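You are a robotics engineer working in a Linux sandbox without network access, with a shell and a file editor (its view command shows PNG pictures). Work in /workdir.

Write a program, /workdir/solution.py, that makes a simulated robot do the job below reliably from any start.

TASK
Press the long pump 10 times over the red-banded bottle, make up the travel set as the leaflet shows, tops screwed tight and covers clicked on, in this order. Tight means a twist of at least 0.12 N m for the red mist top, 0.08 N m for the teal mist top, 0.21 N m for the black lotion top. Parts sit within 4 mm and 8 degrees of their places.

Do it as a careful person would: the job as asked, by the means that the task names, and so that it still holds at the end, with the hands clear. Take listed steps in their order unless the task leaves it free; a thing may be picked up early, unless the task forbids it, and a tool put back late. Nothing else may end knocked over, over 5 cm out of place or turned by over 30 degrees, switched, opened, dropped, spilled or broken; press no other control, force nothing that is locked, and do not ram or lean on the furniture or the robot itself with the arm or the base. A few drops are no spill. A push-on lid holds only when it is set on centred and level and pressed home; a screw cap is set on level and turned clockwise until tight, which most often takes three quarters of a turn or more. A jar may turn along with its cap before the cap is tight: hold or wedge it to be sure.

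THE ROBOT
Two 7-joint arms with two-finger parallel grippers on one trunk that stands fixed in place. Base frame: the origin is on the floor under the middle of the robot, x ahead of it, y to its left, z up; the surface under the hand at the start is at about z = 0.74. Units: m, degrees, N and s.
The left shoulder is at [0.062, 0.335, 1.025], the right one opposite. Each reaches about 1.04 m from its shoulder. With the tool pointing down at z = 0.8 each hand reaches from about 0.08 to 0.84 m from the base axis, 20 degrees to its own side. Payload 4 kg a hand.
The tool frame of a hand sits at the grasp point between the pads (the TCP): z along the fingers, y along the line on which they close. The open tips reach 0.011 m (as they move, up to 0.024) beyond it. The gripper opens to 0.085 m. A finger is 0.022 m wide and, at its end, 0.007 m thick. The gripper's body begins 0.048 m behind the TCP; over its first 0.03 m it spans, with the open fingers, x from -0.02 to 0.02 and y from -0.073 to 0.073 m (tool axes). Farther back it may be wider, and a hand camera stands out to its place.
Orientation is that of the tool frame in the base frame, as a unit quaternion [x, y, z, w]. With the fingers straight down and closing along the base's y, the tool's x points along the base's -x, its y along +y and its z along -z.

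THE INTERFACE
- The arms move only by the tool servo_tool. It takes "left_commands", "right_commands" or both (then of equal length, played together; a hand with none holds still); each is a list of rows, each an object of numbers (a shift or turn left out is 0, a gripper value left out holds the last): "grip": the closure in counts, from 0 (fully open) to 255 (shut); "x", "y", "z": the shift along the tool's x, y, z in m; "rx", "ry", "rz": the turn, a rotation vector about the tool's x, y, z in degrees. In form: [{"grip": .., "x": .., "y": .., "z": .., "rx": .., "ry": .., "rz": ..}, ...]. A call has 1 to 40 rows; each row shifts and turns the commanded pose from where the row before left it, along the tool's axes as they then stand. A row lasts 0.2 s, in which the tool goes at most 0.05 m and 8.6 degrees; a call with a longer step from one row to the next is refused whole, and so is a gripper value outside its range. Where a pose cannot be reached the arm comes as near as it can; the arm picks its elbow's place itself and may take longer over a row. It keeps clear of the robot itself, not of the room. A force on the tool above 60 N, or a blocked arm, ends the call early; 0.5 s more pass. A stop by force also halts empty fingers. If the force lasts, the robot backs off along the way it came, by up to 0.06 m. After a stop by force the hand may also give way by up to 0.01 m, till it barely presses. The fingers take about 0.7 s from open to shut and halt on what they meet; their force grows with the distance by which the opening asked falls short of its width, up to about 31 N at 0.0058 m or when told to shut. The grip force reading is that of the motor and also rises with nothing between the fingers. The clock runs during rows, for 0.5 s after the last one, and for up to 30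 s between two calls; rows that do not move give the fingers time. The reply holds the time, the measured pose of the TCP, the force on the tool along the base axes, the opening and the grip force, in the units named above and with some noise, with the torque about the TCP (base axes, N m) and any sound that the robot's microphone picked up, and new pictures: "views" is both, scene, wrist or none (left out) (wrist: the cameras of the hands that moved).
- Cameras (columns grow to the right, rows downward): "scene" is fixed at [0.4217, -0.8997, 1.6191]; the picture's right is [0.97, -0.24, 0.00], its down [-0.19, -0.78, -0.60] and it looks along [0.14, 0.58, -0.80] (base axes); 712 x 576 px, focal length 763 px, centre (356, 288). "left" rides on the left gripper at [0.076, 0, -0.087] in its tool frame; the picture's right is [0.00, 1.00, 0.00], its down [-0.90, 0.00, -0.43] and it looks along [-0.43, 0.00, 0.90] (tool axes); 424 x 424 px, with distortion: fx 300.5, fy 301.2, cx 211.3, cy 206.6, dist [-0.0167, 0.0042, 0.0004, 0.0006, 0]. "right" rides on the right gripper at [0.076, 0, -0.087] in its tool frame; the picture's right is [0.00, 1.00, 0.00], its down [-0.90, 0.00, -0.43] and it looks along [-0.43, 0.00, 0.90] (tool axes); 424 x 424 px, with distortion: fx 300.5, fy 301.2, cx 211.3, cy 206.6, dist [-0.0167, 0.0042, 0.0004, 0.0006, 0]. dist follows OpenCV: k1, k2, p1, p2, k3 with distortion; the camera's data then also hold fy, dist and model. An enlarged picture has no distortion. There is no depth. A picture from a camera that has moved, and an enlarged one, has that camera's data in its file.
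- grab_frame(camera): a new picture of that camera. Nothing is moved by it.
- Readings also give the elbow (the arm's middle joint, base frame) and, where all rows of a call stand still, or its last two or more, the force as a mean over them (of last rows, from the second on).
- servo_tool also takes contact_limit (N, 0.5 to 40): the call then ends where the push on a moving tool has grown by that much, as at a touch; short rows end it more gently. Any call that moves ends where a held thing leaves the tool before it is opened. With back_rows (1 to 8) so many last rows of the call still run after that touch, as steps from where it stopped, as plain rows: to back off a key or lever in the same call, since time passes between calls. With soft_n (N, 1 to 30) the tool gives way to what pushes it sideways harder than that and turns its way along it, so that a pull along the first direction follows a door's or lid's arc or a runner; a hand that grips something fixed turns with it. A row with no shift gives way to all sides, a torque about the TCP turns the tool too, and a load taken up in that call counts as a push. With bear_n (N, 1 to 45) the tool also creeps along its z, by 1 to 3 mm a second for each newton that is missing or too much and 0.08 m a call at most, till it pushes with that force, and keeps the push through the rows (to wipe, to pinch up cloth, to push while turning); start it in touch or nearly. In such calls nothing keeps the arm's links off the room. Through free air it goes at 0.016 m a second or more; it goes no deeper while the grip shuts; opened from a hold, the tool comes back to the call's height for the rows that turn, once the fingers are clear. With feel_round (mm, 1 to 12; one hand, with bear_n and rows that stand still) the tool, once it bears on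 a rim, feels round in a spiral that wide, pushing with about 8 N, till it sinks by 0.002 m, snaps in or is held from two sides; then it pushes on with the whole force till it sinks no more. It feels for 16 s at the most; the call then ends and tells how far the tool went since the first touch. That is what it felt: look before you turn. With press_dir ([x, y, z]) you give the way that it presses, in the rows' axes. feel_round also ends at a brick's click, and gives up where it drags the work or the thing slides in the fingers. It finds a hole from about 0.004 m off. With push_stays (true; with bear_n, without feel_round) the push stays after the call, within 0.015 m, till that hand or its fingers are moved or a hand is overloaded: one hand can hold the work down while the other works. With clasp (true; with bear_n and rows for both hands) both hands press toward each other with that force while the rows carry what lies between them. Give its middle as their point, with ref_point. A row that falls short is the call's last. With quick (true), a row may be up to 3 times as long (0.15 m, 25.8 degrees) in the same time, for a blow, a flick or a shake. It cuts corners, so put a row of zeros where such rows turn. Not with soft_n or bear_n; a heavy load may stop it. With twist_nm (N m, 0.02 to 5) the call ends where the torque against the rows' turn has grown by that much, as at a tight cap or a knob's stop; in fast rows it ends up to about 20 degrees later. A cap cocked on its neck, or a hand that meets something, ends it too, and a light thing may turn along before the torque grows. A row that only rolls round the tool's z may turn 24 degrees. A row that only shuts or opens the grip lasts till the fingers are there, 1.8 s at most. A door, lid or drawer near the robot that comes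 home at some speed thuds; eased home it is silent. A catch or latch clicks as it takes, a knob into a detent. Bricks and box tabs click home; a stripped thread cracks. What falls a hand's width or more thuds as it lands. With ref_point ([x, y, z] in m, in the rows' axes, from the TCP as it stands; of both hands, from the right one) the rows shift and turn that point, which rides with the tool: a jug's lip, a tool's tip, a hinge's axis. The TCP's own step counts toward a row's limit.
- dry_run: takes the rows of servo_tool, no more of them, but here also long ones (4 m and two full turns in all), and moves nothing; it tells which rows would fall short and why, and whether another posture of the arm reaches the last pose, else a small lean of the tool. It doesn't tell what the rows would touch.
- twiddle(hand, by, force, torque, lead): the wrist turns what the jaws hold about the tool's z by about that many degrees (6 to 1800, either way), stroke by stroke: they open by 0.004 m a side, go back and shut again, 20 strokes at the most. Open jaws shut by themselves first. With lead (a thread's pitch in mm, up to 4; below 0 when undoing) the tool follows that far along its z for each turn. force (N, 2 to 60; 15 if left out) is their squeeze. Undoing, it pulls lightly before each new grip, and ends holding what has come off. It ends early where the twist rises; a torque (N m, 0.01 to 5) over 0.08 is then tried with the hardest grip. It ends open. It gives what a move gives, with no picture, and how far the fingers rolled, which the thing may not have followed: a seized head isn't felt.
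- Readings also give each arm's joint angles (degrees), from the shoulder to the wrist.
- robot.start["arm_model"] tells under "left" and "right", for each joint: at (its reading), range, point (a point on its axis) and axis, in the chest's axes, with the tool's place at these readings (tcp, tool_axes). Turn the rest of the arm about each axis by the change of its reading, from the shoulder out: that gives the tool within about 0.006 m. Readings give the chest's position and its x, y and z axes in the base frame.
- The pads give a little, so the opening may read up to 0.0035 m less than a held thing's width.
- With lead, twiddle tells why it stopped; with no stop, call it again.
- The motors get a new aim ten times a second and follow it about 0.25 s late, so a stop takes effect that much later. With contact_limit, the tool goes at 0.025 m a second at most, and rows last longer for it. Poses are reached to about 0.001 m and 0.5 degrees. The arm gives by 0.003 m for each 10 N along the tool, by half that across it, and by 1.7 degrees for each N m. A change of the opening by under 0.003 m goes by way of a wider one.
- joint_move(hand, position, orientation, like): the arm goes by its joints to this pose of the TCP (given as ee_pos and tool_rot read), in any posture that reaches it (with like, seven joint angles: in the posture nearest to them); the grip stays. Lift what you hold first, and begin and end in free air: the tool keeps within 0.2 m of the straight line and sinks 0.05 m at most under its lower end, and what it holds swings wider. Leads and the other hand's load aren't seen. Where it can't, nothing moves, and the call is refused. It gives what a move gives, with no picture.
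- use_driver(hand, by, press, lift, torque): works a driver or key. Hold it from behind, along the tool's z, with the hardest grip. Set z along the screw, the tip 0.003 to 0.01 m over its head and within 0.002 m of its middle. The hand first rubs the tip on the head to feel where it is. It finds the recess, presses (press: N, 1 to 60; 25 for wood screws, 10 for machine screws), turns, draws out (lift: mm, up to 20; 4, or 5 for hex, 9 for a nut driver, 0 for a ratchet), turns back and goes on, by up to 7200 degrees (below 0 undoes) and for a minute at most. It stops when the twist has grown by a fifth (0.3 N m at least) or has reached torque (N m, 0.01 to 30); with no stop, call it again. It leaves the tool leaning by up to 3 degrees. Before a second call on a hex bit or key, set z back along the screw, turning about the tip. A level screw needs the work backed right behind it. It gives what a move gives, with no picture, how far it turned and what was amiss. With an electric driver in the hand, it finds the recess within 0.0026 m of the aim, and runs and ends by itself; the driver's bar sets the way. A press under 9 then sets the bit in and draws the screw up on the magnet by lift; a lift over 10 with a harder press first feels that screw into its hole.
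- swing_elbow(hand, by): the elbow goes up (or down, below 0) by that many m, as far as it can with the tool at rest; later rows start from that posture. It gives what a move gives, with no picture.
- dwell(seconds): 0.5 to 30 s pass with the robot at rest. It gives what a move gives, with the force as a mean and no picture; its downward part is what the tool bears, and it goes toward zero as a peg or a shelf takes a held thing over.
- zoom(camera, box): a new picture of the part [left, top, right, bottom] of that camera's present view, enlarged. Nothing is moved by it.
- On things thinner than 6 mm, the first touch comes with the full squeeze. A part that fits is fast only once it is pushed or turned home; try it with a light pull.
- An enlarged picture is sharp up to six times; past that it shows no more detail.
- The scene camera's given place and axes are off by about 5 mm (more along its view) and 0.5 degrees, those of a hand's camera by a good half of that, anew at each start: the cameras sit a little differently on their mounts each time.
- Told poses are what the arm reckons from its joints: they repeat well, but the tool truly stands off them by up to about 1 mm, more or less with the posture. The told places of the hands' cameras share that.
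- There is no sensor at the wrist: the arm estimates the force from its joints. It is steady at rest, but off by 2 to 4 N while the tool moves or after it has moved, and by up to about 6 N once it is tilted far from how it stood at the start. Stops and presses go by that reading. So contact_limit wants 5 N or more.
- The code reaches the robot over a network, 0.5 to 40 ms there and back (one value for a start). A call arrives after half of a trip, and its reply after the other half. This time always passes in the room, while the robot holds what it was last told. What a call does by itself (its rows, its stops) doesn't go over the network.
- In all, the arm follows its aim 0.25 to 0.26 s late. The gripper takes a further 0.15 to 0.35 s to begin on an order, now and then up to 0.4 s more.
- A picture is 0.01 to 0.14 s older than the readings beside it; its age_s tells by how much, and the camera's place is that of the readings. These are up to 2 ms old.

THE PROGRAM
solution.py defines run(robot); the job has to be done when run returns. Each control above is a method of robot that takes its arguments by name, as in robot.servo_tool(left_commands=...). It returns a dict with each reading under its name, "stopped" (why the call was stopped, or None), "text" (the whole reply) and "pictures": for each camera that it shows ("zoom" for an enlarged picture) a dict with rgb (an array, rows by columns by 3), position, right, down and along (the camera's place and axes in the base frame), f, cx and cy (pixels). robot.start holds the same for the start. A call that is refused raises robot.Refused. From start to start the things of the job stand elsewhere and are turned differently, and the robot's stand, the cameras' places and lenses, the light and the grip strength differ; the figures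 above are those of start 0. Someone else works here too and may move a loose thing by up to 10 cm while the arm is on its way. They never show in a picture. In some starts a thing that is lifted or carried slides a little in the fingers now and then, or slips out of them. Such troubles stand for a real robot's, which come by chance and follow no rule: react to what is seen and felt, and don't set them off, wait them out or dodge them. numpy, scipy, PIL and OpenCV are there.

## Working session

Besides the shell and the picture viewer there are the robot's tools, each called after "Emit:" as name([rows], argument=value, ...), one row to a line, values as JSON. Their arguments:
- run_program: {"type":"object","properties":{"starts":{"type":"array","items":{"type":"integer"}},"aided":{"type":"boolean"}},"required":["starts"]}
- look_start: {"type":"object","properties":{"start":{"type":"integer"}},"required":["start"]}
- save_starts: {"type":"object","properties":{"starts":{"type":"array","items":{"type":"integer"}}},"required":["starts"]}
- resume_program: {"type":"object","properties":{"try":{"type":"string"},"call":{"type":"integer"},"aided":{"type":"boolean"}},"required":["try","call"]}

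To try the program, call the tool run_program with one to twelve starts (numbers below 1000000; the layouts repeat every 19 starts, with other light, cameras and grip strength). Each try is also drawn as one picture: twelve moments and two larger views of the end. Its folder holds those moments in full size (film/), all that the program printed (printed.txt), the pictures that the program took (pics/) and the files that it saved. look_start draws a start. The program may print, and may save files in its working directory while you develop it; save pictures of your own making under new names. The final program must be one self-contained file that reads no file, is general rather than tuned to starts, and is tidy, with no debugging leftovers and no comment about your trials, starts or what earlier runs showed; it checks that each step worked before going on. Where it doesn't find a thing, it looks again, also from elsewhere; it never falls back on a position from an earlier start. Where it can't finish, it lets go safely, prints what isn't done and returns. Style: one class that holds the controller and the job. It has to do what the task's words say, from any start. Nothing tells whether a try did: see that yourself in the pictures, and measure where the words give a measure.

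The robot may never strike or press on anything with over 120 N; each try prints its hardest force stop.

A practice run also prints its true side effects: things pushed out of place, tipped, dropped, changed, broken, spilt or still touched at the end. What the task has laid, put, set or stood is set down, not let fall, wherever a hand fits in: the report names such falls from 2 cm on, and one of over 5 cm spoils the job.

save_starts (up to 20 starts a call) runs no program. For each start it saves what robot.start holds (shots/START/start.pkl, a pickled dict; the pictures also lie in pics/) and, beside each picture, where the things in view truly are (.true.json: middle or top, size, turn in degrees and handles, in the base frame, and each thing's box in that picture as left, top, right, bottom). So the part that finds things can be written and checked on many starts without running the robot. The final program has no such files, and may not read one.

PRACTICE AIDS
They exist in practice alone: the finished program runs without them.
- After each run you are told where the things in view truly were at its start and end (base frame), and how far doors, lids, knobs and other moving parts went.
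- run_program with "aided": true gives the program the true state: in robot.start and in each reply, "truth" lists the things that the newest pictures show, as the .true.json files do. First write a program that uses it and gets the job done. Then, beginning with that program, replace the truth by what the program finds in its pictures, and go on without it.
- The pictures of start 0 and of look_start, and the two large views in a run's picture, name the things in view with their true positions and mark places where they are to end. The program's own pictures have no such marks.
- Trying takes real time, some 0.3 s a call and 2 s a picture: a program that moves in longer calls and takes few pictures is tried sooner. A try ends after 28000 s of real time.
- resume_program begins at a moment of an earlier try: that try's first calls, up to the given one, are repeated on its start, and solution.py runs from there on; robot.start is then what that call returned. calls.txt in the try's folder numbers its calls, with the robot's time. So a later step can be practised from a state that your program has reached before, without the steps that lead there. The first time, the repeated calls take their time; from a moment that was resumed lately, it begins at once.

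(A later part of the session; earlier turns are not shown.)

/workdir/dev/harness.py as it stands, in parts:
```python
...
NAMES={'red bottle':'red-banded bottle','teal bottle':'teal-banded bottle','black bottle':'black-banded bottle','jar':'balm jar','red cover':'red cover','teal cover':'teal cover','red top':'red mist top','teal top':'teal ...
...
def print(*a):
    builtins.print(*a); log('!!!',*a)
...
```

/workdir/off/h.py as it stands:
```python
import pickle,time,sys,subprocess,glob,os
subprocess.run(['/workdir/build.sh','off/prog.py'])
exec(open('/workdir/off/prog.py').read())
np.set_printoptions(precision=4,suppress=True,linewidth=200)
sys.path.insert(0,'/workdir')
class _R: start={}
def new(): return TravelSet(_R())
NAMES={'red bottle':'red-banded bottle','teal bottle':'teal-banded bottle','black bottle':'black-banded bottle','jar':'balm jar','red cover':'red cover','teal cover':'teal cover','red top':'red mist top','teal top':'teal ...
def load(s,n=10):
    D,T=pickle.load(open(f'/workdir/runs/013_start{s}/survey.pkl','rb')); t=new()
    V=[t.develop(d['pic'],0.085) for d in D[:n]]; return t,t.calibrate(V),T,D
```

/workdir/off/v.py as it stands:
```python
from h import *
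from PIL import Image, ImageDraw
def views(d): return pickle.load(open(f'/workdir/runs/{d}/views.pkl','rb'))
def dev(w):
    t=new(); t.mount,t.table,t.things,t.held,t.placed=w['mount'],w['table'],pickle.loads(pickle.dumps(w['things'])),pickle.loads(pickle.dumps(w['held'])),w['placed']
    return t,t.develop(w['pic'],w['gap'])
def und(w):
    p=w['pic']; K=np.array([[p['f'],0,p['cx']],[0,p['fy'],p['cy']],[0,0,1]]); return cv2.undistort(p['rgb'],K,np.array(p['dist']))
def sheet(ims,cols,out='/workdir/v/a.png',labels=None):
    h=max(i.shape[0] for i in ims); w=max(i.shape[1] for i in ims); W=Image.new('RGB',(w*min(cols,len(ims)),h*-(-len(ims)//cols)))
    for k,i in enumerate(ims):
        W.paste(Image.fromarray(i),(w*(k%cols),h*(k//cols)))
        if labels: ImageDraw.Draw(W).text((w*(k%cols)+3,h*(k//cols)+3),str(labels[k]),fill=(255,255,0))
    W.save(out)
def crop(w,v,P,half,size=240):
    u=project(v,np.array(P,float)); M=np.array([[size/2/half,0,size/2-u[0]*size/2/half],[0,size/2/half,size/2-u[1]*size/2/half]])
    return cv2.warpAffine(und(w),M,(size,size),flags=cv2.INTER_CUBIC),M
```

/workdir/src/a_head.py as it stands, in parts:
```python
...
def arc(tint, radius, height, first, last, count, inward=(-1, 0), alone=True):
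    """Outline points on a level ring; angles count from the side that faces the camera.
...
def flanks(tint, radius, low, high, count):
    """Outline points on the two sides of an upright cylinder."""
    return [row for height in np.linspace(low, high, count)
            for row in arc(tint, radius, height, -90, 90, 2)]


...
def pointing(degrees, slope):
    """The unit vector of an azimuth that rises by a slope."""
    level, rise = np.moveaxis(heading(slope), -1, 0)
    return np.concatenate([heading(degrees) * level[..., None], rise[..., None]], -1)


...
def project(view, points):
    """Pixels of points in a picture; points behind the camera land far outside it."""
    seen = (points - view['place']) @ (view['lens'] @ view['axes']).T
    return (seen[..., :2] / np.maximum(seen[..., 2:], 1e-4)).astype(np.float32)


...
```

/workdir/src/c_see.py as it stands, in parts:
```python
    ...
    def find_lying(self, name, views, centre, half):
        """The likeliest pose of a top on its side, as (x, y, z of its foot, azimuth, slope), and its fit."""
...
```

Emit:
run_program(starts=[2,3,5,7,8,10,11,13,15], aided=true)

```text
start 2: the program ran to its end; ended at 1104 s after 601 calls; force stops 0; side effects: none; picture: runs/032_start2/film.png
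truly, at the start (base frame, m): long pump middle [0.684, -0.553, 0.94], slid to -0.0 (shut 0.0, open 0.02); red-banded bottle middle [0.51, -0.68, 0.785], turned -37.0 degrees; bamboo caddy middle [0.514, -0.453, 0.755], turned -71.0 degrees; teal-banded bottle middle [0.655, -0.399, 0.785], turned 55.0 degrees; black-banded bottle middle [0.509, -0.194, 0.785], turned 45.0 degrees; balm jar middle [0.732, -0.438, 0.762], turned 174.0 degrees; red mist top middle [0.679, -0.193, 0.794], turned 179.0 degrees; red cover middle [0.559, -0.19, 0.754], turned -1.0 degrees; teal mist top middle [0.678, -0.241, 0.794], turned 179.0 degrees; teal cover middle [0.581, -0.125, 0.754], turned -1.0 degrees; black lotion top middle [0.68, -0.145, 0.793], turned 179.0 degrees; black lotion pump middle [0.675, -0.145, 0.851], slid to -0.0 (shut 0.0, open 0.006); red mist button middle [0.679, -0.193, 0.851], slid to -0.0 (shut 0.0, open 0.005); red arcade button middle [0.52, -0.015, 0.754], turned 0.0 degrees; blue arcade button middle [0.52, -0.075, 0.754], turned 0.0 degrees; red arcade button middle [0.58, -0.015, 0.754], turned 0.0 degrees
truly, at the end (base frame, m): long pump middle [0.684, -0.553, 0.94], slid to -0.0 (shut 0.0, open 0.02); red-banded bottle middle [0.51, -0.68, 0.785], turned -37.0 degrees; bamboo caddy middle [0.514, -0.453, 0.755], turned -71.0 degrees; teal-banded bottle middle [0.655, -0.399, 0.785], turned 55.0 degrees; black-banded bottle middle [0.509, -0.194, 0.785], turned 45.0 degrees; balm jar middle [0.732, -0.439, 0.762], turned 174.0 degrees; red mist top middle [0.679, -0.192, 0.794], turned 62.0 degrees; red cover middle [0.559, -0.19, 0.754], turned -1.0 degrees; teal mist top middle [0.678, -0.241, 0.794], turned 105.0 degrees; teal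 cover middle [0.581, -0.125, 0.754], turned -1.0 degrees; black lotion top middle [0.564, -0.21, 0.751], turned -177.0 degrees; teal mist button middle [0.678, -0.241, 0.851], slid to -0.0 (shut 0.0, open 0.005); red mist button middle [0.679, -0.192, 0.851], slid to -0.0 (shut 0.0, open 0.005); drying stand middle [0.679, -0.193, 0.78], turned -91.0 degrees; black lotion pump middle [0.506, -0.213, 0.756], slid to -0.0 (shut 0.0, open 0.006); green arcade button middle [0.64, -0.075, 0.754], turned 0.0 degrees
truly, parts that move: long pump slides from 0 (shut) to 20 (open) mm: -0 at the start, -0 to -0 on the way, -0 at the end; black lotion pump slides from 0 (shut) to 6 (open) mm: -0 at the start, -0 to -0 on the way, -0 at the end; red mist button slides from 0 (shut) to 5 (open) mm: -0 at the start, -0 to -0 on the way, -0 at the end; teal mist button slides from 0 (shut) to 5 (open) mm: -0 at the start, -0 to -0 on the way, -0 at the end
recover black top: the right hand fell short: stopped in row 1 (right hand): the held thing left the tool; the commanded pose is now the measured one
recover black top: the black top is not to be found
recover black top: the black top is not to be found
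recover black top: the black top is not to be found
recover black top: the black top is not to be found
recover black top: the black top is not to be found
recover black top: the black top is not to be found
recover black top: the black top is not to be found
done

start 3: the program ran to its end; ended at 493 s after 296 calls; force stops 0; side effects: none; picture: runs/032_start3/film.png
truly, at the start (base frame, m): long pump middle [0.791, -0.545, 0.94], slid to -0.0 (shut 0.0, open 0.02); red-banded bottle middle [0.478, -0.535, 0.785], turned -136.0 degrees; bamboo caddy middle [0.612, -0.342, 0.755], turned -97.0 degrees; teal-banded bottle middle [0.464, -0.384, 0.785], turned 33.0 degrees; black-banded bottle middle [0.66, -0.548, 0.785], turned 119.0 degrees; balm jar middle [0.574, -0.562, 0.762], turned -30.0 degrees; red mist top middle [0.724, -0.175, 0.794], turned 179.0 degrees; red cover middle [0.604, -0.172, 0.754], turned -1.0 degrees; teal mist top middle [0.723, -0.223, 0.794], turned 179.0 degrees; teal cover middle [0.626, -0.108, 0.754], turned -1.0 degrees; black lotion top middle [0.725, -0.127, 0.793], turned 179.0 degrees; black lotion pump middle [0.72, -0.127, 0.851], slid to -0.0 (shut 0.0, open 0.006); blue arcade button middle [0.57, -0.025, 0.754], turned 0.0 degrees; red arcade button middle [0.57, 0.035, 0.754], turned 0.0 degrees; red mist button middle [0.724, -0.175, 0.851], slid to -0.0 (shut 0.0, open 0.005); yellow arcade button middle [0.63, -0.025, 0.754], turned 0.0 degrees
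truly, at the end (base frame, m): long pump middle [0.791, -0.545, 0.94], slid to -0.0 (shut 0.0, open 0.02); red-banded bottle middle [0.478, -0.535, 0.785], turned -136.0 degrees; bamboo caddy middle [0.612, -0.342, 0.755], turned -97.0 degrees; teal-banded bottle middle [0.464, -0.384, 0.785], turned 33.0 degrees; black-banded bottle middle [0.66, -0.548, 0.785], turned 119.0 degrees; balm jar middle [0.574, -0.562, 0.762], turned -30.0 degrees; red mist top middle [0.726, -0.173, 0.794], turned 115.0 degrees; red cover middle [0.604, -0.172, 0.754], turned -1.0 degrees; teal mist top middle [0.724, -0.224, 0.794], turned -124.0 degrees; teal cover middle [0.626, -0.108, 0.754], turned -1.0 degrees; black lotion top middle [0.727, -0.126, 0.793], turned 128.0 degrees; teal mist button middle [0.724, -0.224, 0.851], slid to -0.0 (shut 0.0, open 0.005); red mist button middle [0.726, -0.173, 0.851], slid to -0.0 (shut 0.0, open 0.005); black lotion pump middle [0.724, -0.121, 0.851], slid to -0.0 (shut 0.0, open 0.006); drying stand middle [0.724, -0.175, 0.78], turned -91.0 degrees; travel set leaflet middle [0.896, -0.237, 0.873], turned -85.0 degrees
truly, parts that move: long pump slides from 0 (shut) to 20 (open) mm: -0 at the start, -0 to -0 on the way, -0 at the end; black lotion pump slides from 0 (shut) to 6 (open) mm: -0 at the start, -0 to -0 on the way, -0 at the end; red mist button slides from 0 (shut) to 5 (open) mm: -0 at the start, -0 to -0 on the way, -0 at the end; teal mist button slides from 0 (shut) to 5 (open) mm: -0 at the start, -0 to -0 on the way, -0 at the end
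recover red top: the red top slipped out of the fingers
done

start 5: the program ran to its end; ended at 1154 s after 666 calls; force stops 0; side effects: none; picture: runs/032_start5/film.png
truly, at the start (base frame, m): long pump middle [0.645, -0.552, 0.94], slid to -0.0 (shut 0.0, open 0.02); red-banded bottle middle [0.454, -0.372, 0.785], turned -16.0 degrees; bamboo caddy middle [0.613, -0.394, 0.755], turned -178.0 degrees; teal-banded bottle middle [0.378, -0.336, 0.785], turned 157.0 degrees; black-banded bottle middle [0.309, -0.534, 0.785], turned 4.0 degrees; balm jar middle [0.538, -0.568, 0.762], turned -5.0 degrees; red mist top middle [0.569, -0.24, 0.794], turned 172.0 degrees; red cover middle [0.45, -0.224, 0.754], turned -8.0 degrees; teal mist top middle [0.562, -0.287, 0.794], turned 172.0 degrees; teal cover middle [0.479, -0.162, 0.754], turned -8.0 degrees; black lotion top middle [0.575, -0.192, 0.793], turned 172.0 degrees; long-spouted pump top middle [0.645, -0.567, 0.829], turned -179.0 degrees; teal mist button middle [0.562, -0.287, 0.851], slid to -0.0 (shut 0.0, open 0.005); red mist button middle [0.569, -0.24, 0.851], slid to -0.0 (shut 0.0, open 0.005); round sanitiser bottle middle [0.645, -0.567, 0.819], turned -179.0 degrees; black lotion pump middle [0.57, -0.192, 0.851], slid to -0.0 (shut 0.0, open 0.006)
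truly, at the end (base frame, m): long pump middle [0.645, -0.552, 0.94], slid to -0.0 (shut 0.0, open 0.02); red-banded bottle middle [0.406, -0.361, 0.755], turned 97.0 degrees; bamboo caddy middle [0.613, -0.395, 0.755], turned -178.0 degrees; teal-banded bottle middle [0.377, -0.334, 0.785], turned 157.0 degrees; black-banded bottle middle [0.309, -0.534, 0.785], turned 4.0 degrees; balm jar middle [0.538, -0.568, 0.762], turned -5.0 degrees; red mist top middle [0.569, -0.239, 0.794], turned 152.0 degrees; red cover middle [0.45, -0.224, 0.754], turned -8.0 degrees; teal mist top middle [0.561, -0.288, 0.794], turned 134.0 degrees; teal cover middle [0.479, -0.162, 0.754], turned -8.0 degrees; black lotion top middle [0.403, -0.389, 0.751], turned 86.0 degrees; teal mist button middle [0.561, -0.288, 0.851], slid to -0.0 (shut 0.0, open 0.005); red mist button middle [0.569, -0.239, 0.851], slid to -0.0 (shut 0.0, open 0.005); drying stand middle [0.568, -0.24, 0.78], turned -98.0 degrees; black lotion pump middle [0.462, -0.388, 0.75], slid to -0.0 (shut 0.0, open 0.006); long-spouted pump top middle [0.645, -0.567, 0.829], turned -179.0 degrees
truly, parts that move: long pump slides from 0 (shut) to 20 (open) mm: -0 at the start, -0 to -0 on the way, -0 at the end; teal mist button slides from 0 (shut) to 5 (open) mm: -0 at the start, -0 to -0 on the way, -0 at the end; red mist button slides from 0 (shut) to 5 (open) mm: -0 at the start, -0 to -0 on the way, -0 at the end; black lotion pump slides from 0 (shut) to 6 (open) mm: -0 at the start, -0 to -0 on the way, -0 at the end
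recover black top: the black top is not to be found
recover black top: the black top does not show from nearby
recover black top: the fingers do not get at the black top
recover black top: the fingers do not get at the black top
recover black top: the fingers do not get at the black top
recover black top: the fingers do not get at the black top
recover black top: the black top is not to be found
recover black top: the fingers do not get at the black top
done

start 7: the program ran to its end; ended at 485 s after 313 calls; force stops 0; side effects: none; picture: runs/032_start7/film.png
truly, at the start (base frame, m): long pump middle [0.732, -0.672, 0.94], slid to -0.0 (shut 0.0, open 0.02); red-banded bottle middle [0.471, -0.539, 0.785], turned 139.0 degrees; bamboo caddy middle [0.613, -0.447, 0.755], turned -89.0 degrees; teal-banded bottle middle [0.527, -0.559, 0.785], turned -79.0 degrees; black-banded bottle middle [0.609, -0.613, 0.785], turned -122.0 degrees; balm jar middle [0.721, -0.527, 0.762], turned -161.0 degrees; red mist top middle [0.722, -0.308, 0.794], turned 175.0 degrees; red cover middle [0.603, -0.297, 0.754], turned -5.0 degrees; teal mist top middle [0.718, -0.355, 0.794], turned 175.0 degrees; teal cover middle [0.629, -0.234, 0.754], turned -5.0 degrees; black lotion top middle [0.727, -0.26, 0.793], turned 175.0 degrees; red arcade button middle [0.57, -0.065, 0.754], turned 0.0 degrees; blue arcade button middle [0.57, -0.125, 0.754], turned 0.0 degrees; red arcade button middle [0.63, -0.065, 0.754], turned 0.0 degrees; yellow arcade button middle [0.63, -0.125, 0.754], turned 0.0 degrees
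truly, at the end (base frame, m): long pump middle [0.732, -0.672, 0.94], slid to -0.0 (shut 0.0, open 0.02); red-banded bottle middle [0.471, -0.539, 0.785], turned 139.0 degrees; bamboo caddy middle [0.613, -0.447, 0.755], turned -89.0 degrees; teal-banded bottle middle [0.527, -0.559, 0.785], turned -79.0 degrees; black-banded bottle middle [0.609, -0.613, 0.785], turned -122.0 degrees; balm jar middle [0.721, -0.527, 0.762], turned -161.0 degrees; red mist top middle [0.721, -0.306, 0.794], turned 122.0 degrees; red cover middle [0.603, -0.297, 0.754], turned -5.0 degrees; teal mist top middle [0.718, -0.355, 0.794], turned 115.0 degrees; teal cover middle [0.629, -0.234, 0.754], turned -9.0 degrees; black lotion top middle [0.725, -0.259, 0.793], turned -111.0 degrees; teal mist button middle [0.718, -0.355, 0.851], slid to -0.0 (shut 0.0, open 0.005); red mist button middle [0.721, -0.306, 0.851], slid to -0.0 (shut 0.0, open 0.005); drying stand middle [0.722, -0.308, 0.78], turned -95.0 degrees; travel set leaflet middle [0.948, -0.428, 0.873], turned -88.0 degrees; green arcade button middle [0.69, -0.125, 0.754], turned 0.0 degrees
truly, parts that move: long pump slides from 0 (shut) to 20 (open) mm: -0 at the start, -0 to -0 on the way, -0 at the end; teal mist button slides from 0 (shut) to 5 (open) mm: -0 at the start, -0 to -0 on the way, -0 at the end; red mist button slides from 0 (shut) to 5 (open) mm: -0 at the start, -0 to -0 on the way, -0 at the end; black lotion pump slides from 0 (shut) to 6 (open) mm: -0 at the start, -0 to -0 on the way, -0 at the end
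done

start 8: the program ran to its end; ended at 584 s after 338 calls; force stops 0; side effects: none; picture: runs/032_start8/film.png
truly, at the start (base frame, m): long pump middle [0.759, -0.52, 0.94], slid to -0.0 (shut 0.0, open 0.02); red-banded bottle middle [0.54, -0.412, 0.785], turned -156.0 degrees; bamboo caddy middle [0.611, -0.325, 0.755], turned -91.0 degrees; teal-banded bottle middle [0.774, -0.286, 0.785], turned -105.0 degrees; black-banded bottle middle [0.478, -0.245, 0.785], turned -72.0 degrees; balm jar middle [0.719, -0.352, 0.762], turned -167.0 degrees; red mist top middle [0.71, -0.164, 0.794], turned -179.0 degrees; red cover middle [0.59, -0.165, 0.754], turned 1.0 degrees; teal mist top middle [0.711, -0.212, 0.794], turned -179.0 degrees; teal cover middle [0.609, -0.1, 0.754], turned 1.0 degrees; black lotion top middle [0.71, -0.116, 0.793], turned -179.0 degrees; blue arcade button middle [0.57, -0.025, 0.754], turned 0.0 degrees; red arcade button middle [0.57, 0.035, 0.754], turned 0.0 degrees; black lotion pump middle [0.704, -0.116, 0.851], slid to -0.0 (shut 0.0, open 0.006); yellow arcade button middle [0.63, -0.025, 0.754], turned 0.0 degrees; red arcade button middle [0.63, 0.035, 0.754], turned 0.0 degrees
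truly, at the end (base frame, m): long pump middle [0.759, -0.52, 0.94], slid to -0.0 (shut 0.0, open 0.02); red-banded bottle middle [0.54, -0.412, 0.785], turned -156.0 degrees; bamboo caddy middle [0.611, -0.325, 0.755], turned -91.0 degrees; teal-banded bottle middle [0.774, -0.286, 0.785], turned -105.0 degrees; black-banded bottle middle [0.478, -0.245, 0.785], turned -72.0 degrees; balm jar middle [0.719, -0.352, 0.762], turned -167.0 degrees; red mist top middle [0.71, -0.162, 0.794], turned 79.0 degrees; red cover middle [0.59, -0.165, 0.754], turned 1.0 degrees; teal mist top middle [0.712, -0.211, 0.794], turned -21.0 degrees; teal cover middle [0.609, -0.1, 0.754], turned 1.0 degrees; black lotion top middle [0.711, -0.116, 0.793], turned -58.0 degrees; teal mist button middle [0.712, -0.211, 0.851], slid to -0.0 (shut 0.0, open 0.005); red mist button middle [0.71, -0.162, 0.851], slid to -0.0 (shut 0.0, open 0.005); black lotion pump middle [0.714, -0.12, 0.851], slid to -0.0 (shut 0.0, open 0.006); drying stand middle [0.711, -0.163, 0.78], turned -88.0 degrees; green arcade button middle [0.69, -0.025, 0.754], turned 0.0 degrees
truly, parts that move: long pump slides from 0 (shut) to 20 (open) mm: -0 at the start, -0 to -0 on the way, -0 at the end; black lotion pump slides from 0 (shut) to 6 (open) mm: -0 at the start, -0 to -0 on the way, -0 at the end; teal mist button slides from 0 (shut) to 5 (open) mm: -0 at the start, -0 to -0 on the way, -0 at the end; red mist button slides from 0 (shut) to 5 (open) mm: -0 at the start, -0 to -0 on the way, -0 at the end
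done

start 10: the program ran to its end; ended at 1121 s after 633 calls; force stops 0; side effects: none; picture: runs/032_start10/film.png
truly, at the start (base frame, m): long pump middle [0.743, -0.581, 0.94], slid to -0.0 (shut 0.0, open 0.02); red-banded bottle middle [0.753, -0.369, 0.785], turned -172.0 degrees; bamboo caddy middle [0.612, -0.376, 0.755], turned -84.0 degrees; teal-banded bottle middle [0.502, -0.37, 0.785], turned -124.0 degrees; black-banded bottle middle [0.702, -0.393, 0.785], turned -94.0 degrees; balm jar middle [0.509, -0.455, 0.762], turned -21.0 degrees; red mist top middle [0.701, -0.135, 0.794], turned -174.0 degrees; red cover middle [0.582, -0.147, 0.754], turned 6.0 degrees; teal mist top middle [0.706, -0.183, 0.794], turned -174.0 degrees; teal cover middle [0.595, -0.08, 0.754], turned 6.0 degrees; black lotion top middle [0.697, -0.087, 0.793], turned -174.0 degrees
truly, at the end (base frame, m): long pump middle [0.743, -0.581, 0.94], slid to -0.0 (shut 0.0, open 0.02); red-banded bottle middle [0.753, -0.369, 0.785], turned -172.0 degrees; bamboo caddy middle [0.612, -0.376, 0.755], turned -84.0 degrees; red mist top middle [0.7, -0.134, 0.794], turned 14.0 degrees; red cover middle [0.464, -0.176, 0.754], turned -2.0 degrees; teal mist top middle [0.706, -0.182, 0.794], turned -68.0 degrees; teal cover middle [0.595, -0.08, 0.754], turned 6.0 degrees; black lotion top middle [0.67, -0.197, 0.752], turned -94.0 degrees; teal mist button middle [0.706, -0.182, 0.851], slid to -0.0 (shut 0.0, open 0.005); red mist button middle [0.7, -0.134, 0.851], slid to -0.0 (shut 0.0, open 0.005); drying stand middle [0.701, -0.135, 0.78], turned -85.0 degrees; black lotion pump middle [0.611, -0.198, 0.75], slid to -0.0 (shut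 0.0, open 0.006); travel set leaflet middle [0.908, -0.252, 0.873], turned -97.0 degrees; green arcade button middle [0.69, -0.025, 0.754], turned 0.0 degrees; yellow arcade button middle [0.63, -0.025, 0.754], turned 0.0 degrees; small arcade button middle [0.75, 0.005, 0.754], turned 0.0 degrees
truly, parts that move: long pump slides from 0 (shut) to 20 (open) mm: -0 at the start, -0 to -0 on the way, -0 at the end; teal mist button slides from 0 (shut) to 5 (open) mm: -0 at the start, -0 to -0 on the way, -0 at the end; red mist button slides from 0 (shut) to 5 (open) mm: -0 at the start, -0 to -0 on the way, -0 at the end; black lotion pump slides from 0 (shut) to 6 (open) mm: -0 at the start, -0 to -0 on the way, -0 at the end
recover black top: the black top does not show from nearby
recover black top: the black top does not show from nearby
recover black top: the black top does not show from nearby
recover black top: the black top does not show from nearby
recover black top: the black top does not show from nearby
recover black top: the black top does not show from nearby
recover black top: the black top does not show from nearby
recover black top: the black top does not show from nearby
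done

start 11: the program ran to its end; ended at 443 s after 298 calls; force stops 0; side effects: none; picture: runs/032_start11/film.png
truly, at the start (base frame, m): long pump middle [0.751, -0.557, 0.94], slid to -0.0 (shut 0.0, open 0.02); red-banded bottle middle [0.613, -0.443, 0.785], turned 20.0 degrees; bamboo caddy middle [0.452, -0.343, 0.755], turned 160.0 degrees; teal-banded bottle middle [0.535, -0.582, 0.785], turned 11.0 degrees; black-banded bottle middle [0.789, -0.373, 0.785], turned 62.0 degrees; balm jar middle [0.512, -0.113, 0.762], turned 0.0 degrees; red mist top middle [0.721, -0.197, 0.794], turned 177.0 degrees; red cover middle [0.601, -0.19, 0.754], turned -3.0 degrees; teal mist top middle [0.718, -0.244, 0.794], turned 177.0 degrees; teal cover middle [0.625, -0.126, 0.754], turned -3.0 degrees; black lotion top middle [0.724, -0.149, 0.793], turned 177.0 degrees; black lotion pump middle [0.718, -0.148, 0.851], slid to -0.0 (shut 0.0, open 0.006); blue arcade button middle [0.57, -0.025, 0.754], turned 0.0 degrees; red mist button middle [0.721, -0.197, 0.851], slid to -0.0 (shut 0.0, open 0.005); red arcade button middle [0.57, 0.035, 0.754], turned 0.0 degrees; yellow arcade button middle [0.63, -0.025, 0.754], turned 0.0 degrees
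truly, at the end (base frame, m): long pump middle [0.751, -0.557, 0.94], slid to -0.0 (shut 0.0, open 0.02); red-banded bottle middle [0.613, -0.443, 0.785], turned 20.0 degrees; bamboo caddy middle [0.452, -0.343, 0.755], turned 160.0 degrees; teal-banded bottle middle [0.535, -0.582, 0.785], turned 11.0 degrees; black-banded bottle middle [0.789, -0.373, 0.785], turned 62.0 degrees; balm jar middle [0.512, -0.113, 0.762], turned 0.0 degrees; red mist top middle [0.721, -0.196, 0.794], turned 145.0 degrees; red cover middle [0.601, -0.19, 0.754], turned -3.0 degrees; teal mist top middle [0.718, -0.244, 0.794], turned -53.0 degrees; teal cover middle [0.625, -0.126, 0.754], turned -3.0 degrees; black lotion top middle [0.724, -0.149, 0.793], turned 72.0 degrees; teal mist button middle [0.718, -0.244, 0.851], slid to -0.0 (shut 0.0, open 0.005); red mist button middle [0.721, -0.196, 0.851], slid to -0.0 (shut 0.0, open 0.005); black lotion pump middle [0.725, -0.143, 0.851], slid to -0.0 (shut 0.0, open 0.006); drying stand middle [0.721, -0.197, 0.78], turned -93.0 degrees; travel set leaflet middle [0.946, -0.297, 0.873], turned -89.0 degrees
truly, parts that move: long pump slides from 0 (shut) to 20 (open) mm: -0 at the start, -0 to -0 on the way, -0 at the end; black lotion pump slides from 0 (shut) to 6 (open) mm: -0 at the start, -0 to -0 on the way, -0 at the end; red mist button slides from 0 (shut) to 5 (open) mm: -0 at the start, -0 to -0 on the way, -0 at the end; teal mist button slides from 0 (shut) to 5 (open) mm: -0 at the start, -0 to -0 on the way, -0 at the end
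done

start 13: the program ran to its end; ended at 1017 s after 548 calls; force stops 0; side effects: none; picture: runs/032_start13/film.png
truly, at the start (base frame, m): long pump middle [0.633, -0.622, 0.94], slid to -0.0 (shut 0.0, open 0.02); red-banded bottle middle [0.555, -0.488, 0.785], turned -154.0 degrees; bamboo caddy middle [0.359, -0.437, 0.755], turned -48.0 degrees; teal-banded bottle middle [0.572, -0.313, 0.785], turned 136.0 degrees; black-banded bottle middle [0.629, -0.392, 0.785], turned 15.0 degrees; balm jar middle [0.622, -0.482, 0.762], turned 53.0 degrees; red mist top middle [0.644, -0.22, 0.794], turned -169.0 degrees; red cover middle [0.527, -0.243, 0.754], turned 11.0 degrees; teal mist top middle [0.654, -0.267, 0.794], turned -169.0 degrees; teal cover middle [0.534, -0.175, 0.754], turned 11.0 degrees; black lotion top middle [0.635, -0.173, 0.793], turned -169.0 degrees; black lotion pump middle [0.63, -0.174, 0.851], slid to -0.0 (shut 0.0, open 0.006); red arcade button middle [0.52, -0.015, 0.754], turned 0.0 degrees; blue arcade button middle [0.52, -0.075, 0.754], turned 0.0 degrees; red mist button middle [0.644, -0.22, 0.851], slid to -0.0 (shut 0.0, open 0.005); red arcade button middle [0.58, -0.015, 0.754], turned 0.0 degrees
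truly, at the end (base frame, m): long pump middle [0.633, -0.622, 0.94], slid to -0.0 (shut 0.0, open 0.02); red-banded bottle middle [0.555, -0.488, 0.785], turned -154.0 degrees; bamboo caddy middle [0.359, -0.437, 0.755], turned -48.0 degrees; teal-banded bottle middle [0.572, -0.313, 0.785], turned 135.0 degrees; black-banded bottle middle [0.629, -0.392, 0.785], turned 15.0 degrees; balm jar middle [0.622, -0.482, 0.762], turned 53.0 degrees; red mist top middle [0.642, -0.221, 0.794], turned -25.0 degrees; red cover middle [0.524, -0.242, 0.749], turned 86.0 degrees; teal mist top middle [0.653, -0.267, 0.794], turned -101.0 degrees; teal cover middle [0.534, -0.175, 0.754], turned 11.0 degrees; black lotion top middle [0.593, -0.273, 0.751], turned -64.0 degrees; teal mist button middle [0.653, -0.267, 0.851], slid to -0.0 (shut 0.0, open 0.005); red mist button middle [0.642, -0.221, 0.851], slid to -0.0 (shut 0.0, open 0.005); drying stand middle [0.643, -0.22, 0.78], turned -79.0 degrees; black lotion pump middle [0.543, -0.302, 0.755], slid to -0.0 (shut 0.0, open 0.006); travel set leaflet middle [0.867, -0.3, 0.873], turned -79.0 degrees
truly, parts that move: long pump slides from 0 (shut) to 20 (open) mm: -0 at the start, -0 to -0 on the way, -0 at the end; black lotion pump slides from 0 (shut) to 6 (open) mm: -0 at the start, -0 to -0 on the way, -0 at the end; red mist button slides from 0 (shut) to 5 (open) mm: -0 at the start, -0 to -0 on the way, -0 at the end; teal mist button slides from 0 (shut) to 5 (open) mm: -0 at the start, -0 to -0 on the way, -0 at the end
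recover black top: the black top is not to be found
recover black top: the black top is not to be found
recover black top: the black top is not to be found
recover black top: the black top is not to be found
recover black top: the black top is not to be found
recover black top: the black top is not to be found
recover black top: the black top is not to be found
recover black top: the black top does not show from nearby
done

start 15: the program ran to its end; ended at 496 s after 330 calls; force stops 0; side effects: none; picture: runs/032_start15/film.png
truly, at the start (base frame, m): long pump middle [0.741, -0.561, 0.94], slid to -0.0 (shut 0.0, open 0.02); red-banded bottle middle [0.673, -0.451, 0.785], turned 163.0 degrees; bamboo caddy middle [0.685, -0.357, 0.755], turned -168.0 degrees; teal-banded bottle middle [0.485, -0.525, 0.785], turned 63.0 degrees; black-banded bottle middle [0.491, -0.418, 0.785], turned -171.0 degrees; balm jar middle [0.439, -0.342, 0.762], turned -31.0 degrees; red mist top middle [0.629, -0.172, 0.794], turned -163.0 degrees; red cover middle [0.514, -0.208, 0.754], turned 17.0 degrees; teal mist top middle [0.643, -0.218, 0.794], turned -163.0 degrees; teal cover middle [0.514, -0.14, 0.754], turned 17.0 degrees; black lotion top middle [0.614, -0.126, 0.793], turned -163.0 degrees; black lotion pump middle [0.609, -0.128, 0.851], slid to -0.0 (shut 0.0, open 0.006); red mist button middle [0.629, -0.172, 0.851], slid to -0.0 (shut 0.0, open 0.005)
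truly, at the end (base frame, m): long pump middle [0.741, -0.561, 0.94], slid to -0.0 (shut 0.0, open 0.02); red-banded bottle middle [0.673, -0.451, 0.785], turned 163.0 degrees; bamboo caddy middle [0.685, -0.357, 0.755], turned -168.0 degrees; teal-banded bottle middle [0.485, -0.525, 0.785], turned 63.0 degrees; black-banded bottle middle [0.491, -0.418, 0.785], turned -171.0 degrees; balm jar middle [0.439, -0.342, 0.762], turned -31.0 degrees; red mist top middle [0.627, -0.171, 0.794], turned -145.0 degrees; red cover middle [0.514, -0.208, 0.754], turned 17.0 degrees; teal mist top middle [0.641, -0.219, 0.794], turned -126.0 degrees; teal cover middle [0.514, -0.14, 0.754], turned 17.0 degrees; black lotion top middle [0.614, -0.128, 0.793], turned -129.0 degrees; teal mist button middle [0.641, -0.219, 0.851], slid to -0.0 (shut 0.0, open 0.005); red mist button middle [0.627, -0.171, 0.851], slid to -0.0 (shut 0.0, open 0.005); black lotion pump middle [0.611, -0.132, 0.851], slid to -0.0 (shut 0.0, open 0.006); drying stand middle [0.628, -0.173, 0.78], turned -73.0 degrees; yellow arcade button middle [0.63, -0.025, 0.754], turned 0.0 degrees
truly, parts that move: long pump slides from 0 (shut) to 20 (open) mm: -0 at the start, -0 to -0 on the way, -0 at the end; black lotion pump slides from 0 (shut) to 6 (open) mm: -0 at the start, -0 to -0 on the way, -0 at the end; red mist button slides from 0 (shut) to 5 (open) mm: -0 at the start, -0 to -0 on the way, -0 at the end; teal mist button slides from 0 (shut) to 5 (open) mm: -0 at the start, -0 to -0 on the way, -0 at the end
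done
```

```bash
cd /workdir && cp sol_026.py solution.py; for s in 2 5 10 13; do echo "---- $s"; n=$(grep -n "DROP black top" runs/032_start$s/log.txt | cut -d: -f1 | head -1); sed -n "$((n-4)),+150p" runs/032_start$s/log.txt | grep -E "DROP|lying|!!!|LAY|TAKE|unwind|IN HAND|~" | cut -c1-135 | head -11; done; grep -n "~ red cover" runs/032_start10/log.txt; export PYTHONPATH=$PYTHONPATH:off OMP_NUM_THREADS=1; cat > off/q.py <<'E'
from v import *
ims=[]
for s in (2,5,10,13):
    W=views(f'032_start{s}'); ids=[i for i,w in enumerate(W) if w['title']=='recover black top' and 'black lotion top' in w['truth'] and not w['held']]
    near=[i for i in ids if W[i]['pose'][2]<1.0]
    for i in near[-3:]+[i for i in ids if W[i]['pose'][2]>1.0][-7:-6]:
        t,v=dev(W[i]); im,M=crop(W[i],v,W[i]['truth']['black lotion top']['centre'],90,250); ims.append(im)
sheet(ims,4)
E
python3 off/q.py
```

```text
---- 2
      ~ IN HAND black lotion top [-74.1 -22.1 115.4] [0.563, -0.207, 0.751] yaw 165.0 tilt 80
DROP black top far 0.08 black top err [  6.3 -21.9] tilt 80 z [0.731, 0.772]/0.9155 yaw 165.0/179 (age 0)
    lying 3 fit 0.41 [  0.5381  -0.2104   0.7545 186.1276   9.3664] err [ 0.6 -0.7 -0.7] slope 10 age 0
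    lying 3 fit 0.54 [  0.5382  -0.2112   0.7554 187.3218  11.1736] err [ 0.5 -1.  -0.7] slope 10 age 0
    TAKE black top tube [  0.5895  -0.2046   0.7694 187.3218 -10.    ]
    LAY DOWN tube 68.82638816587898 1
!!! recover black top: the right hand fell short: stopped in row 1 (right hand): the held thing left the tool; the commanded pose is no
      ~ IN HAND black lotion top [-9.4 -0.2 53.8] [0.564, -0.21, 0.751] yaw -177.0 tilt 80
    LAY DOWN tube 68.82638816587898 2
      ~ IN HAND black lotion top [ -85.2 -190.   -87.3] [0.564, -0.21, 0.751] yaw -177.0 tilt 80
      ~ IN HAND black lotion top [  3.6   1.  -16.9] [0.564, -0.21, 0.751] yaw -177.0 tilt 80
---- 5
      ~ red-banded bottle [0.405, -0.374, 0.759] -> [0.407, -0.365, 0.755] yaw 96.0 tilt 90
      ~ IN HAND black lotion top [ -1.1 -29.8  -0.6] [0.403, -0.385, 0.751] yaw 82.0 tilt 90
DROP black top far 0.09 black top err [139.   41.4] tilt 90 z [0.737, 0.765]/0.9143 yaw 82.0/172 (age 0)
    lying 3 fit 0.39 [ 0.4294 -0.3889  0.7509 -8.2759  0.6069] err [ 0.7 -0.1 -0.4] slope 0 age 0
    lying 14 fit 0.38 [ 0.4602 -0.3852  0.7926 28.1453 72.74  ] err [50.4 -3.9 16.8] slope 0 age 0
!!! recover black top: the black top is not to be found
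    lying 3 fit 0.40 [  0.4296  -0.3889   0.7504 351.3912   0.8051] err [ 0.8 -0.  -1. ] slope 0 age 0
    lying 3 fit 0.40 [ 0.4295 -0.3881  0.7462 -7.7161 -4.8342] err [ 0.8  0.4 -2.6] slope 0 age 0
!!! recover black top: the black top does not show from nearby
    unwind
    lying 3 fit 0.33 [  0.4291  -0.3882   0.7466 352.078   -5.0478] err [ 0.5  0.4 -2.1] slope 0 age 0
---- 10
      ~ red cover [0.582, -0.147, 0.754] -> [0.464, -0.176, 0.754] yaw -2.0 tilt 0
      ~ IN HAND black lotion top [-56.5  57.2 124.1] [0.669, -0.197, 0.752] yaw -94.0 tilt 90
DROP black top far 0.01 black top err [-20.7  56.4] tilt 90 z [0.737, 0.766]/0.9156 yaw -94.0/-174 (age 0)
    lying 3 fit 0.21 [  0.6436  -0.1955   0.7531 175.8411   1.0878] err [-0.5 -0.4  0.6] slope 0 age 0
    lying 14 fit 0.47 [  0.6355  -0.1946   0.7513 211.1929  33.5088] err [-16.   13.6 -15.1] slope 0 age 0
    lying 3 fit 0.23 [  0.6288  -0.2043   0.7652 214.094   38.2458] err [-24.3   4.2  -2.9] slope 0 age 0
!!! recover black top: the black top does not show from nearby
    lying 3 fit 0.24 [  0.6233  -0.2116   0.7816 204.7622  36.9793] err [-27.8  -5.9  13.9] slope 0 age 0
    lying 14 fit 0.47 [  0.6365  -0.1942   0.7502 210.942   33.3026] err [-14.9  14.  -16.1] slope 0 age 0
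    lying 3 fit 0.24 [  0.6371  -0.1948   0.7504 206.7431  32.7825] err [-13.4  12.  -15.6] slope 0 age 0
!!! recover black top: the black top does not show from nearby
---- 13
      ~ red cover [0.527, -0.243, 0.754] -> [0.524, -0.242, 0.749] yaw 86.0 tilt 90
      ~ IN HAND black lotion top [-57.4  34.  124.1] [0.593, -0.274, 0.752] yaw -65.0 tilt 91
DROP black top far 0.03 black top err [-19.3  29.8] tilt 89 z [0.734, 0.768]/0.9160 yaw -64.0/-169 (age 0)
    lying 3 fit 0.30 [  0.5696  -0.285    0.7482 205.7862   1.5091] err [-0.  -0.7 -3.5] slope 1 age 0
    lying 14 fit 0.31 [  0.6933   0.0207   0.7624 249.8694  33.4825] err [107.8 314.1  -2.9] slope 1 age 0
!!! recover black top: the black top is not to be found
    lying 3 fit 0.29 [  0.5694  -0.285    0.7488 205.5993   1.6228] err [-0.1 -0.8 -2.9] slope 1 age 0
    lying 14 fit 0.23 [  0.5134   0.0362   0.7841 260.2043  38.6151] err [-76.1 329.2  16.9] slope 1 age 0
!!! recover black top: the black top is not to be found
    unwind
    lying 3 fit 0.31 [  0.5694  -0.2845   0.7488 205.1371   2.0464] err [-0.1 -0.4 -3.1] slope 1 age 0
157:      ~ red cover [0.582, -0.147, 0.754] -> [0.464, -0.176, 0.754] yaw -2.0 tilt 0
```

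View /workdir/v/a.png

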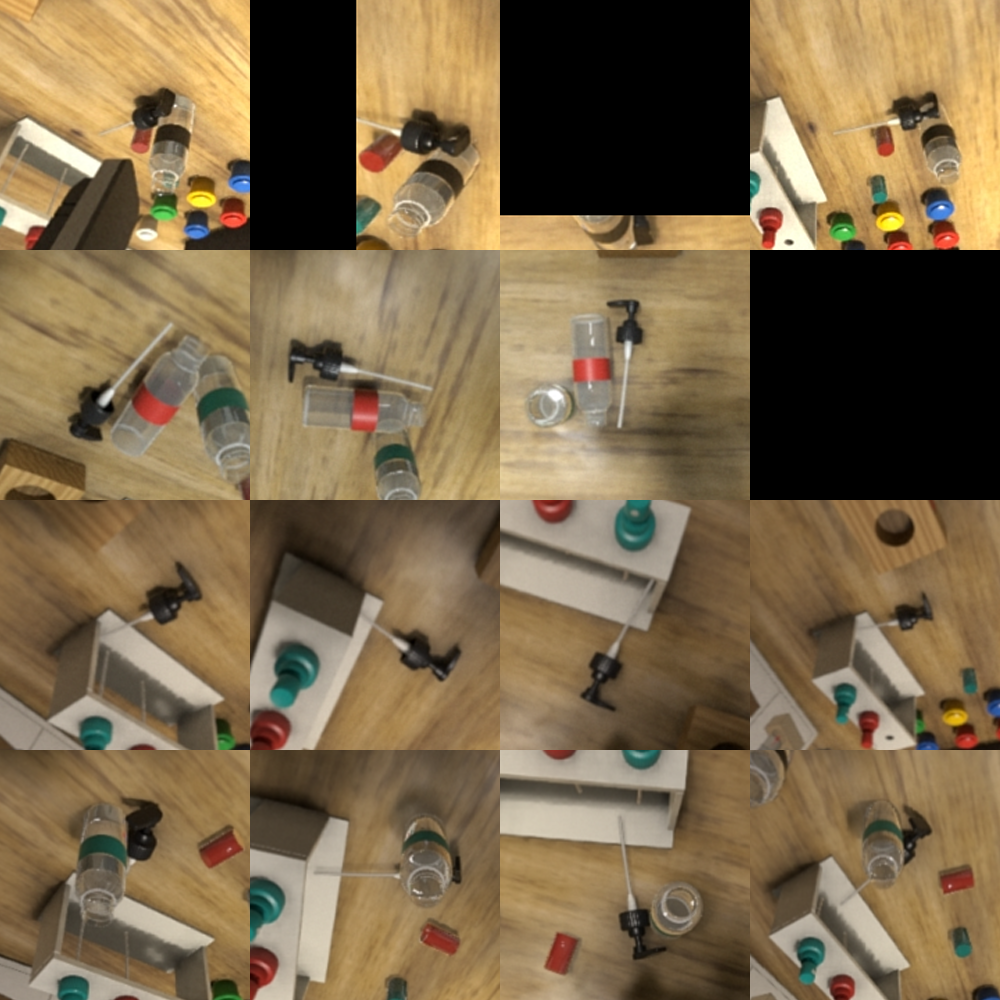

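```bash
cd /workdir && export PYTHONPATH=$PYTHONPATH:off OMP_NUM_THREADS=1; cat > off/ly.py <<'E'
from v import *
C=[]
for d in sorted(glob.glob('runs/0[23][0-9]_*/views.pkl')):
    d=d.split('/')[1]
    if d<'029': continue
    W=views(d)
    for n in ('black top','red top','teal top'):
        last=None
        for i in range(len(W)-2):
            ws=W[i:i+3]; T=[w['truth'].get(NAMES[n]) for w in ws]
            if all(T) and all(not w['held'] and w['pose'][2]<1.02 and w['pose'][2]>0.92 for w in ws) and T[0].get('tilt',0)>40 and abs(ws[0]['pose'][3]-ws[2]['pose'][3])>70 and ws[0]['pose'][3]<ws[1]['pose'][3]<ws[2]['pose'][3]:
                t,_=dev(ws[0]); V=[dev(w)[1] for w in ws]; c=np.array(T[0]['centre'])
                if all(np.abs(project(v,c)-212).max()<170 for v in V) and (last is None or np.linalg.norm(c-last)>0.01):
                    C.append((d,n,[{k:w[k] for k in('pic','gap','mount','table','things','held','placed')} for w in ws],c,T[0]['tilt'])); last=c
pickle.dump(C,open('off/ly.pkl','wb')); print(len(C),[ (c[0],c[1][0]) for c in C])
E
python3 off/ly.py; cat > off/q.py <<'E'
from v import *
C=pickle.load(open('off/ly.pkl','rb')); ims=[]
for d,n,ws,c,tilt in C:
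    if n!='black top': continue
    t,_=dev(ws[0]); V=[dev(w)[1] for w in ws]; p,f=t.find_lying(n,V,c[:2],0.035)
    v=V[2]; a=pointing(p[3],p[4]); side=np.cross(a,v['place']-p[:3]); side/=np.linalg.norm(side)
    hh,rr=np.meshgrid(np.arange(0.045,-0.025,-0.00025),np.arange(-0.025,0.025,0.00025),indexing='ij')
    px=project(v,p[:3]+hh[...,None]*a+rr[...,None]*side); im=cv2.remap(und(ws[2]),px,None,cv2.INTER_CUBIC)
    for h in (0,0.01,0.02,0.03,0.04): im[int((0.045-h)/0.00025),:12]=(0,255,0)
    for r in (-0.01,0,0.01): im[:8,int((r+0.025)/0.00025)]=(0,255,0)
    ims.append(im); print(d,'%.2f'%f,end='; ')
sheet(ims[:18],6)
E
python3 off/q.py
```

```text
54 [('029_start1', 'b'), ('029_start1', 'b'), ('029_start1', 'r'), ('029_start1', 't'), ('029_start10', 'r'), ('029_start10', 't'), ('029_start14', 'b'), ('029_start14', 'r'), ('029_start14', 't'), ('029_start16', 'b'), ('029_start16', 'r'), ('029_start3', 'b'), ('029_start3', 'r'), ('029_start6', 'b'), ('029_start6', 'r'), ('029_start6', 't'), ('030_start1', 'b'), ('030_start1', 'r'), ('030_start9', 'b'), ('031_start0', 'r'), ('031_start1', 't'), ('031_start10', 't'), ('031_start11', 'r'), ('032_start10', 'b'), ('032_start10', 'r'), ('032_start10', 't'), ('032_start11', 'b'), ('032_start11', 'r'), ('032_start11', 't'), ('032_start13', 'b'), ('032_start13', 'r'), ('032_start13', 't'), ('032_start15', 'b'), ('032_start15', 'r'), ('032_start15', 'r'), ('032_start15', 't'), ('032_start2', 'b'), ('032_start2', 'r'), ('032_start2', 't'), ('032_start2', 't'), ('032_start3', 'b'), ('032_start3', 'r'), ('032_start3', 'r'), ('032_start5', 'b'), ('032_start5', 'r'), ('032_start5', 'r'), ('032_start5', 't'), ('032_start5', 't'), ('032_start7', 'b'), ('032_start7', 't'), ('032_start8', 'b'), ('032_start8', 'r'), ('032_start8', 'r'),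 ('032_start8', 't')]
029_start1 0.50; 029_start1 0.51; 029_start14 0.40; 029_start16 0.45; 029_start3 0.62; 029_start6 0.49; 030_start1 0.52; 030_start9 0.60; 032_start10 0.21; 032_start11 0.48; 032_start13 0.30; 032_start15 0.42; 032_start2 0.41; 032_start3 0.49; 032_start5 0.40; 032_start7 0.48; 032_start8 0.45; 
```

View /workdir/v/a.png

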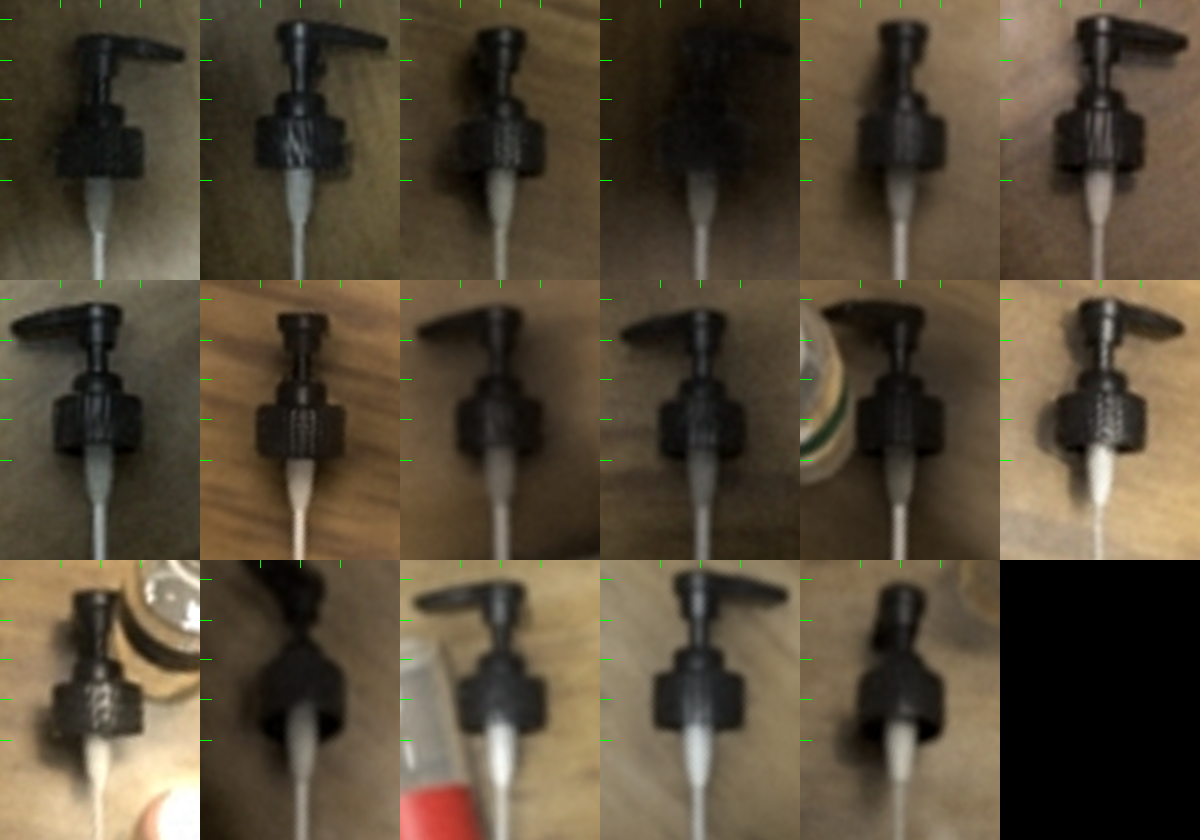

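```bash
cd /workdir && export PYTHONPATH=$PYTHONPATH:off OMP_NUM_THREADS=1; cat > off/q.py <<'E'
from v import *
C=[c for c in pickle.load(open('off/ly.pkl','rb')) if c[1]=='black top']
k='black'
collar=flanks(k,0.0113,0.003,0.012,4)+arc(k,0.0113,0,-60,60,4,(0,1))+arc(k,0.0113,0.015,-80,80,2,(0,-1),alone=False)
def soft(rows):
    rows=[list(r) for r in rows]
    for r in rows: r[5]=False
    return rows
tube=flanks('grey',0.0017,-0.068,-0.02,6); tube4=flanks('grey',0.0017,-0.06,-0.02,4)
stem=flanks(k,0.0033,0.0225,0.025,2)+flanks(k,0.0058,0.0175,0.0175,1)
end=arc(k,0.004,0.0365,-90,90,2,(0,-1))
cone=flanks('grey',0.0038,-0.008,-0.003,2)
ltube=flanks('light',0.0017,-0.06,-0.02,4)
S={'old':None,'A':collar+stem+tube,'B':collar+stem+end+tube4,'C':collar+stem+end+cone+tube4,'D':soft(collar+stem+end)+tube4,'E':soft(collar+stem+end+tube4),'F':collar+stem+end+soft(ltube),'G':soft(collar+stem+end+ltube)}
D=[(dev(ws[0])[0],[dev(w)[1] for w in ws],c) for d,n,ws,c,tilt in C]
for name,sh in S.items():
    R=[]
    for t,V,c in D:
        if sh is not None: t.shapes['lying black top']=np.array(sh,float)
        p,f=t.find_lying('black top',V,c[:2],0.035); e=np.linalg.norm(p[:3]-0.027*pointing(p[3],p[4])-c)
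        R.append((f,e*1000))
    R=np.array(R); print(name,'fits',np.sort(R[:,0]).round(2),'err',np.sort(R[:,1])[[8,-3,-2,-1]].round(1),flush=True)
pickle.dump(S,open('off/S.pkl','wb'))
E
time python3 off/q.py
```

```text
old fits [0.21 0.3  0.4  0.4  0.41 0.42 0.45 0.45 0.48 0.48 0.49 0.49 0.5  0.51 0.52 0.6  0.62] err [2.6 3.6 3.7 4.3]
A fits [0.24 0.29 0.38 0.4  0.42 0.42 0.43 0.47 0.47 0.48 0.51 0.52 0.52 0.52 0.52 0.54 0.59] err [2.6 3.3 3.5 3.5]
B fits [0.31 0.33 0.36 0.38 0.4  0.41 0.44 0.44 0.45 0.46 0.47 0.47 0.48 0.5  0.5  0.5  0.56] err [2.1 3.4 3.4 3.5]
C fits [0.33 0.33 0.38 0.4  0.41 0.42 0.44 0.44 0.47 0.47 0.48 0.48 0.49 0.49 0.5  0.51 0.58] err [1.9 3.1 3.3 3.5]
D fits [0.37 0.37 0.4  0.41 0.41 0.43 0.43 0.45 0.45 0.48 0.49 0.49 0.57 0.57 0.6  0.63 0.63] err [2.8 3.7 3.8 4. ]
E fits [0.38 0.39 0.41 0.42 0.43 0.43 0.46 0.47 0.47 0.48 0.49 0.5  0.57 0.58 0.6  0.63 0.63] err [ 2.7  3.8  3.9 53.9]
F fits [0.34 0.37 0.37 0.39 0.4  0.42 0.45 0.46 0.46 0.46 0.48 0.49 0.5  0.51 0.53 0.54 0.58] err [2.2 3.2 3.3 3.5]
G fits [0.35 0.39 0.42 0.42 0.43 0.43 0.46 0.47 0.49 0.51 0.52 0.54 0.56 0.57 0.62 0.63 0.65] err [ 2.8  3.9  4.1 15.7]
real	1m38.657s
user	1m33.089s
sys	0m5.684s
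```

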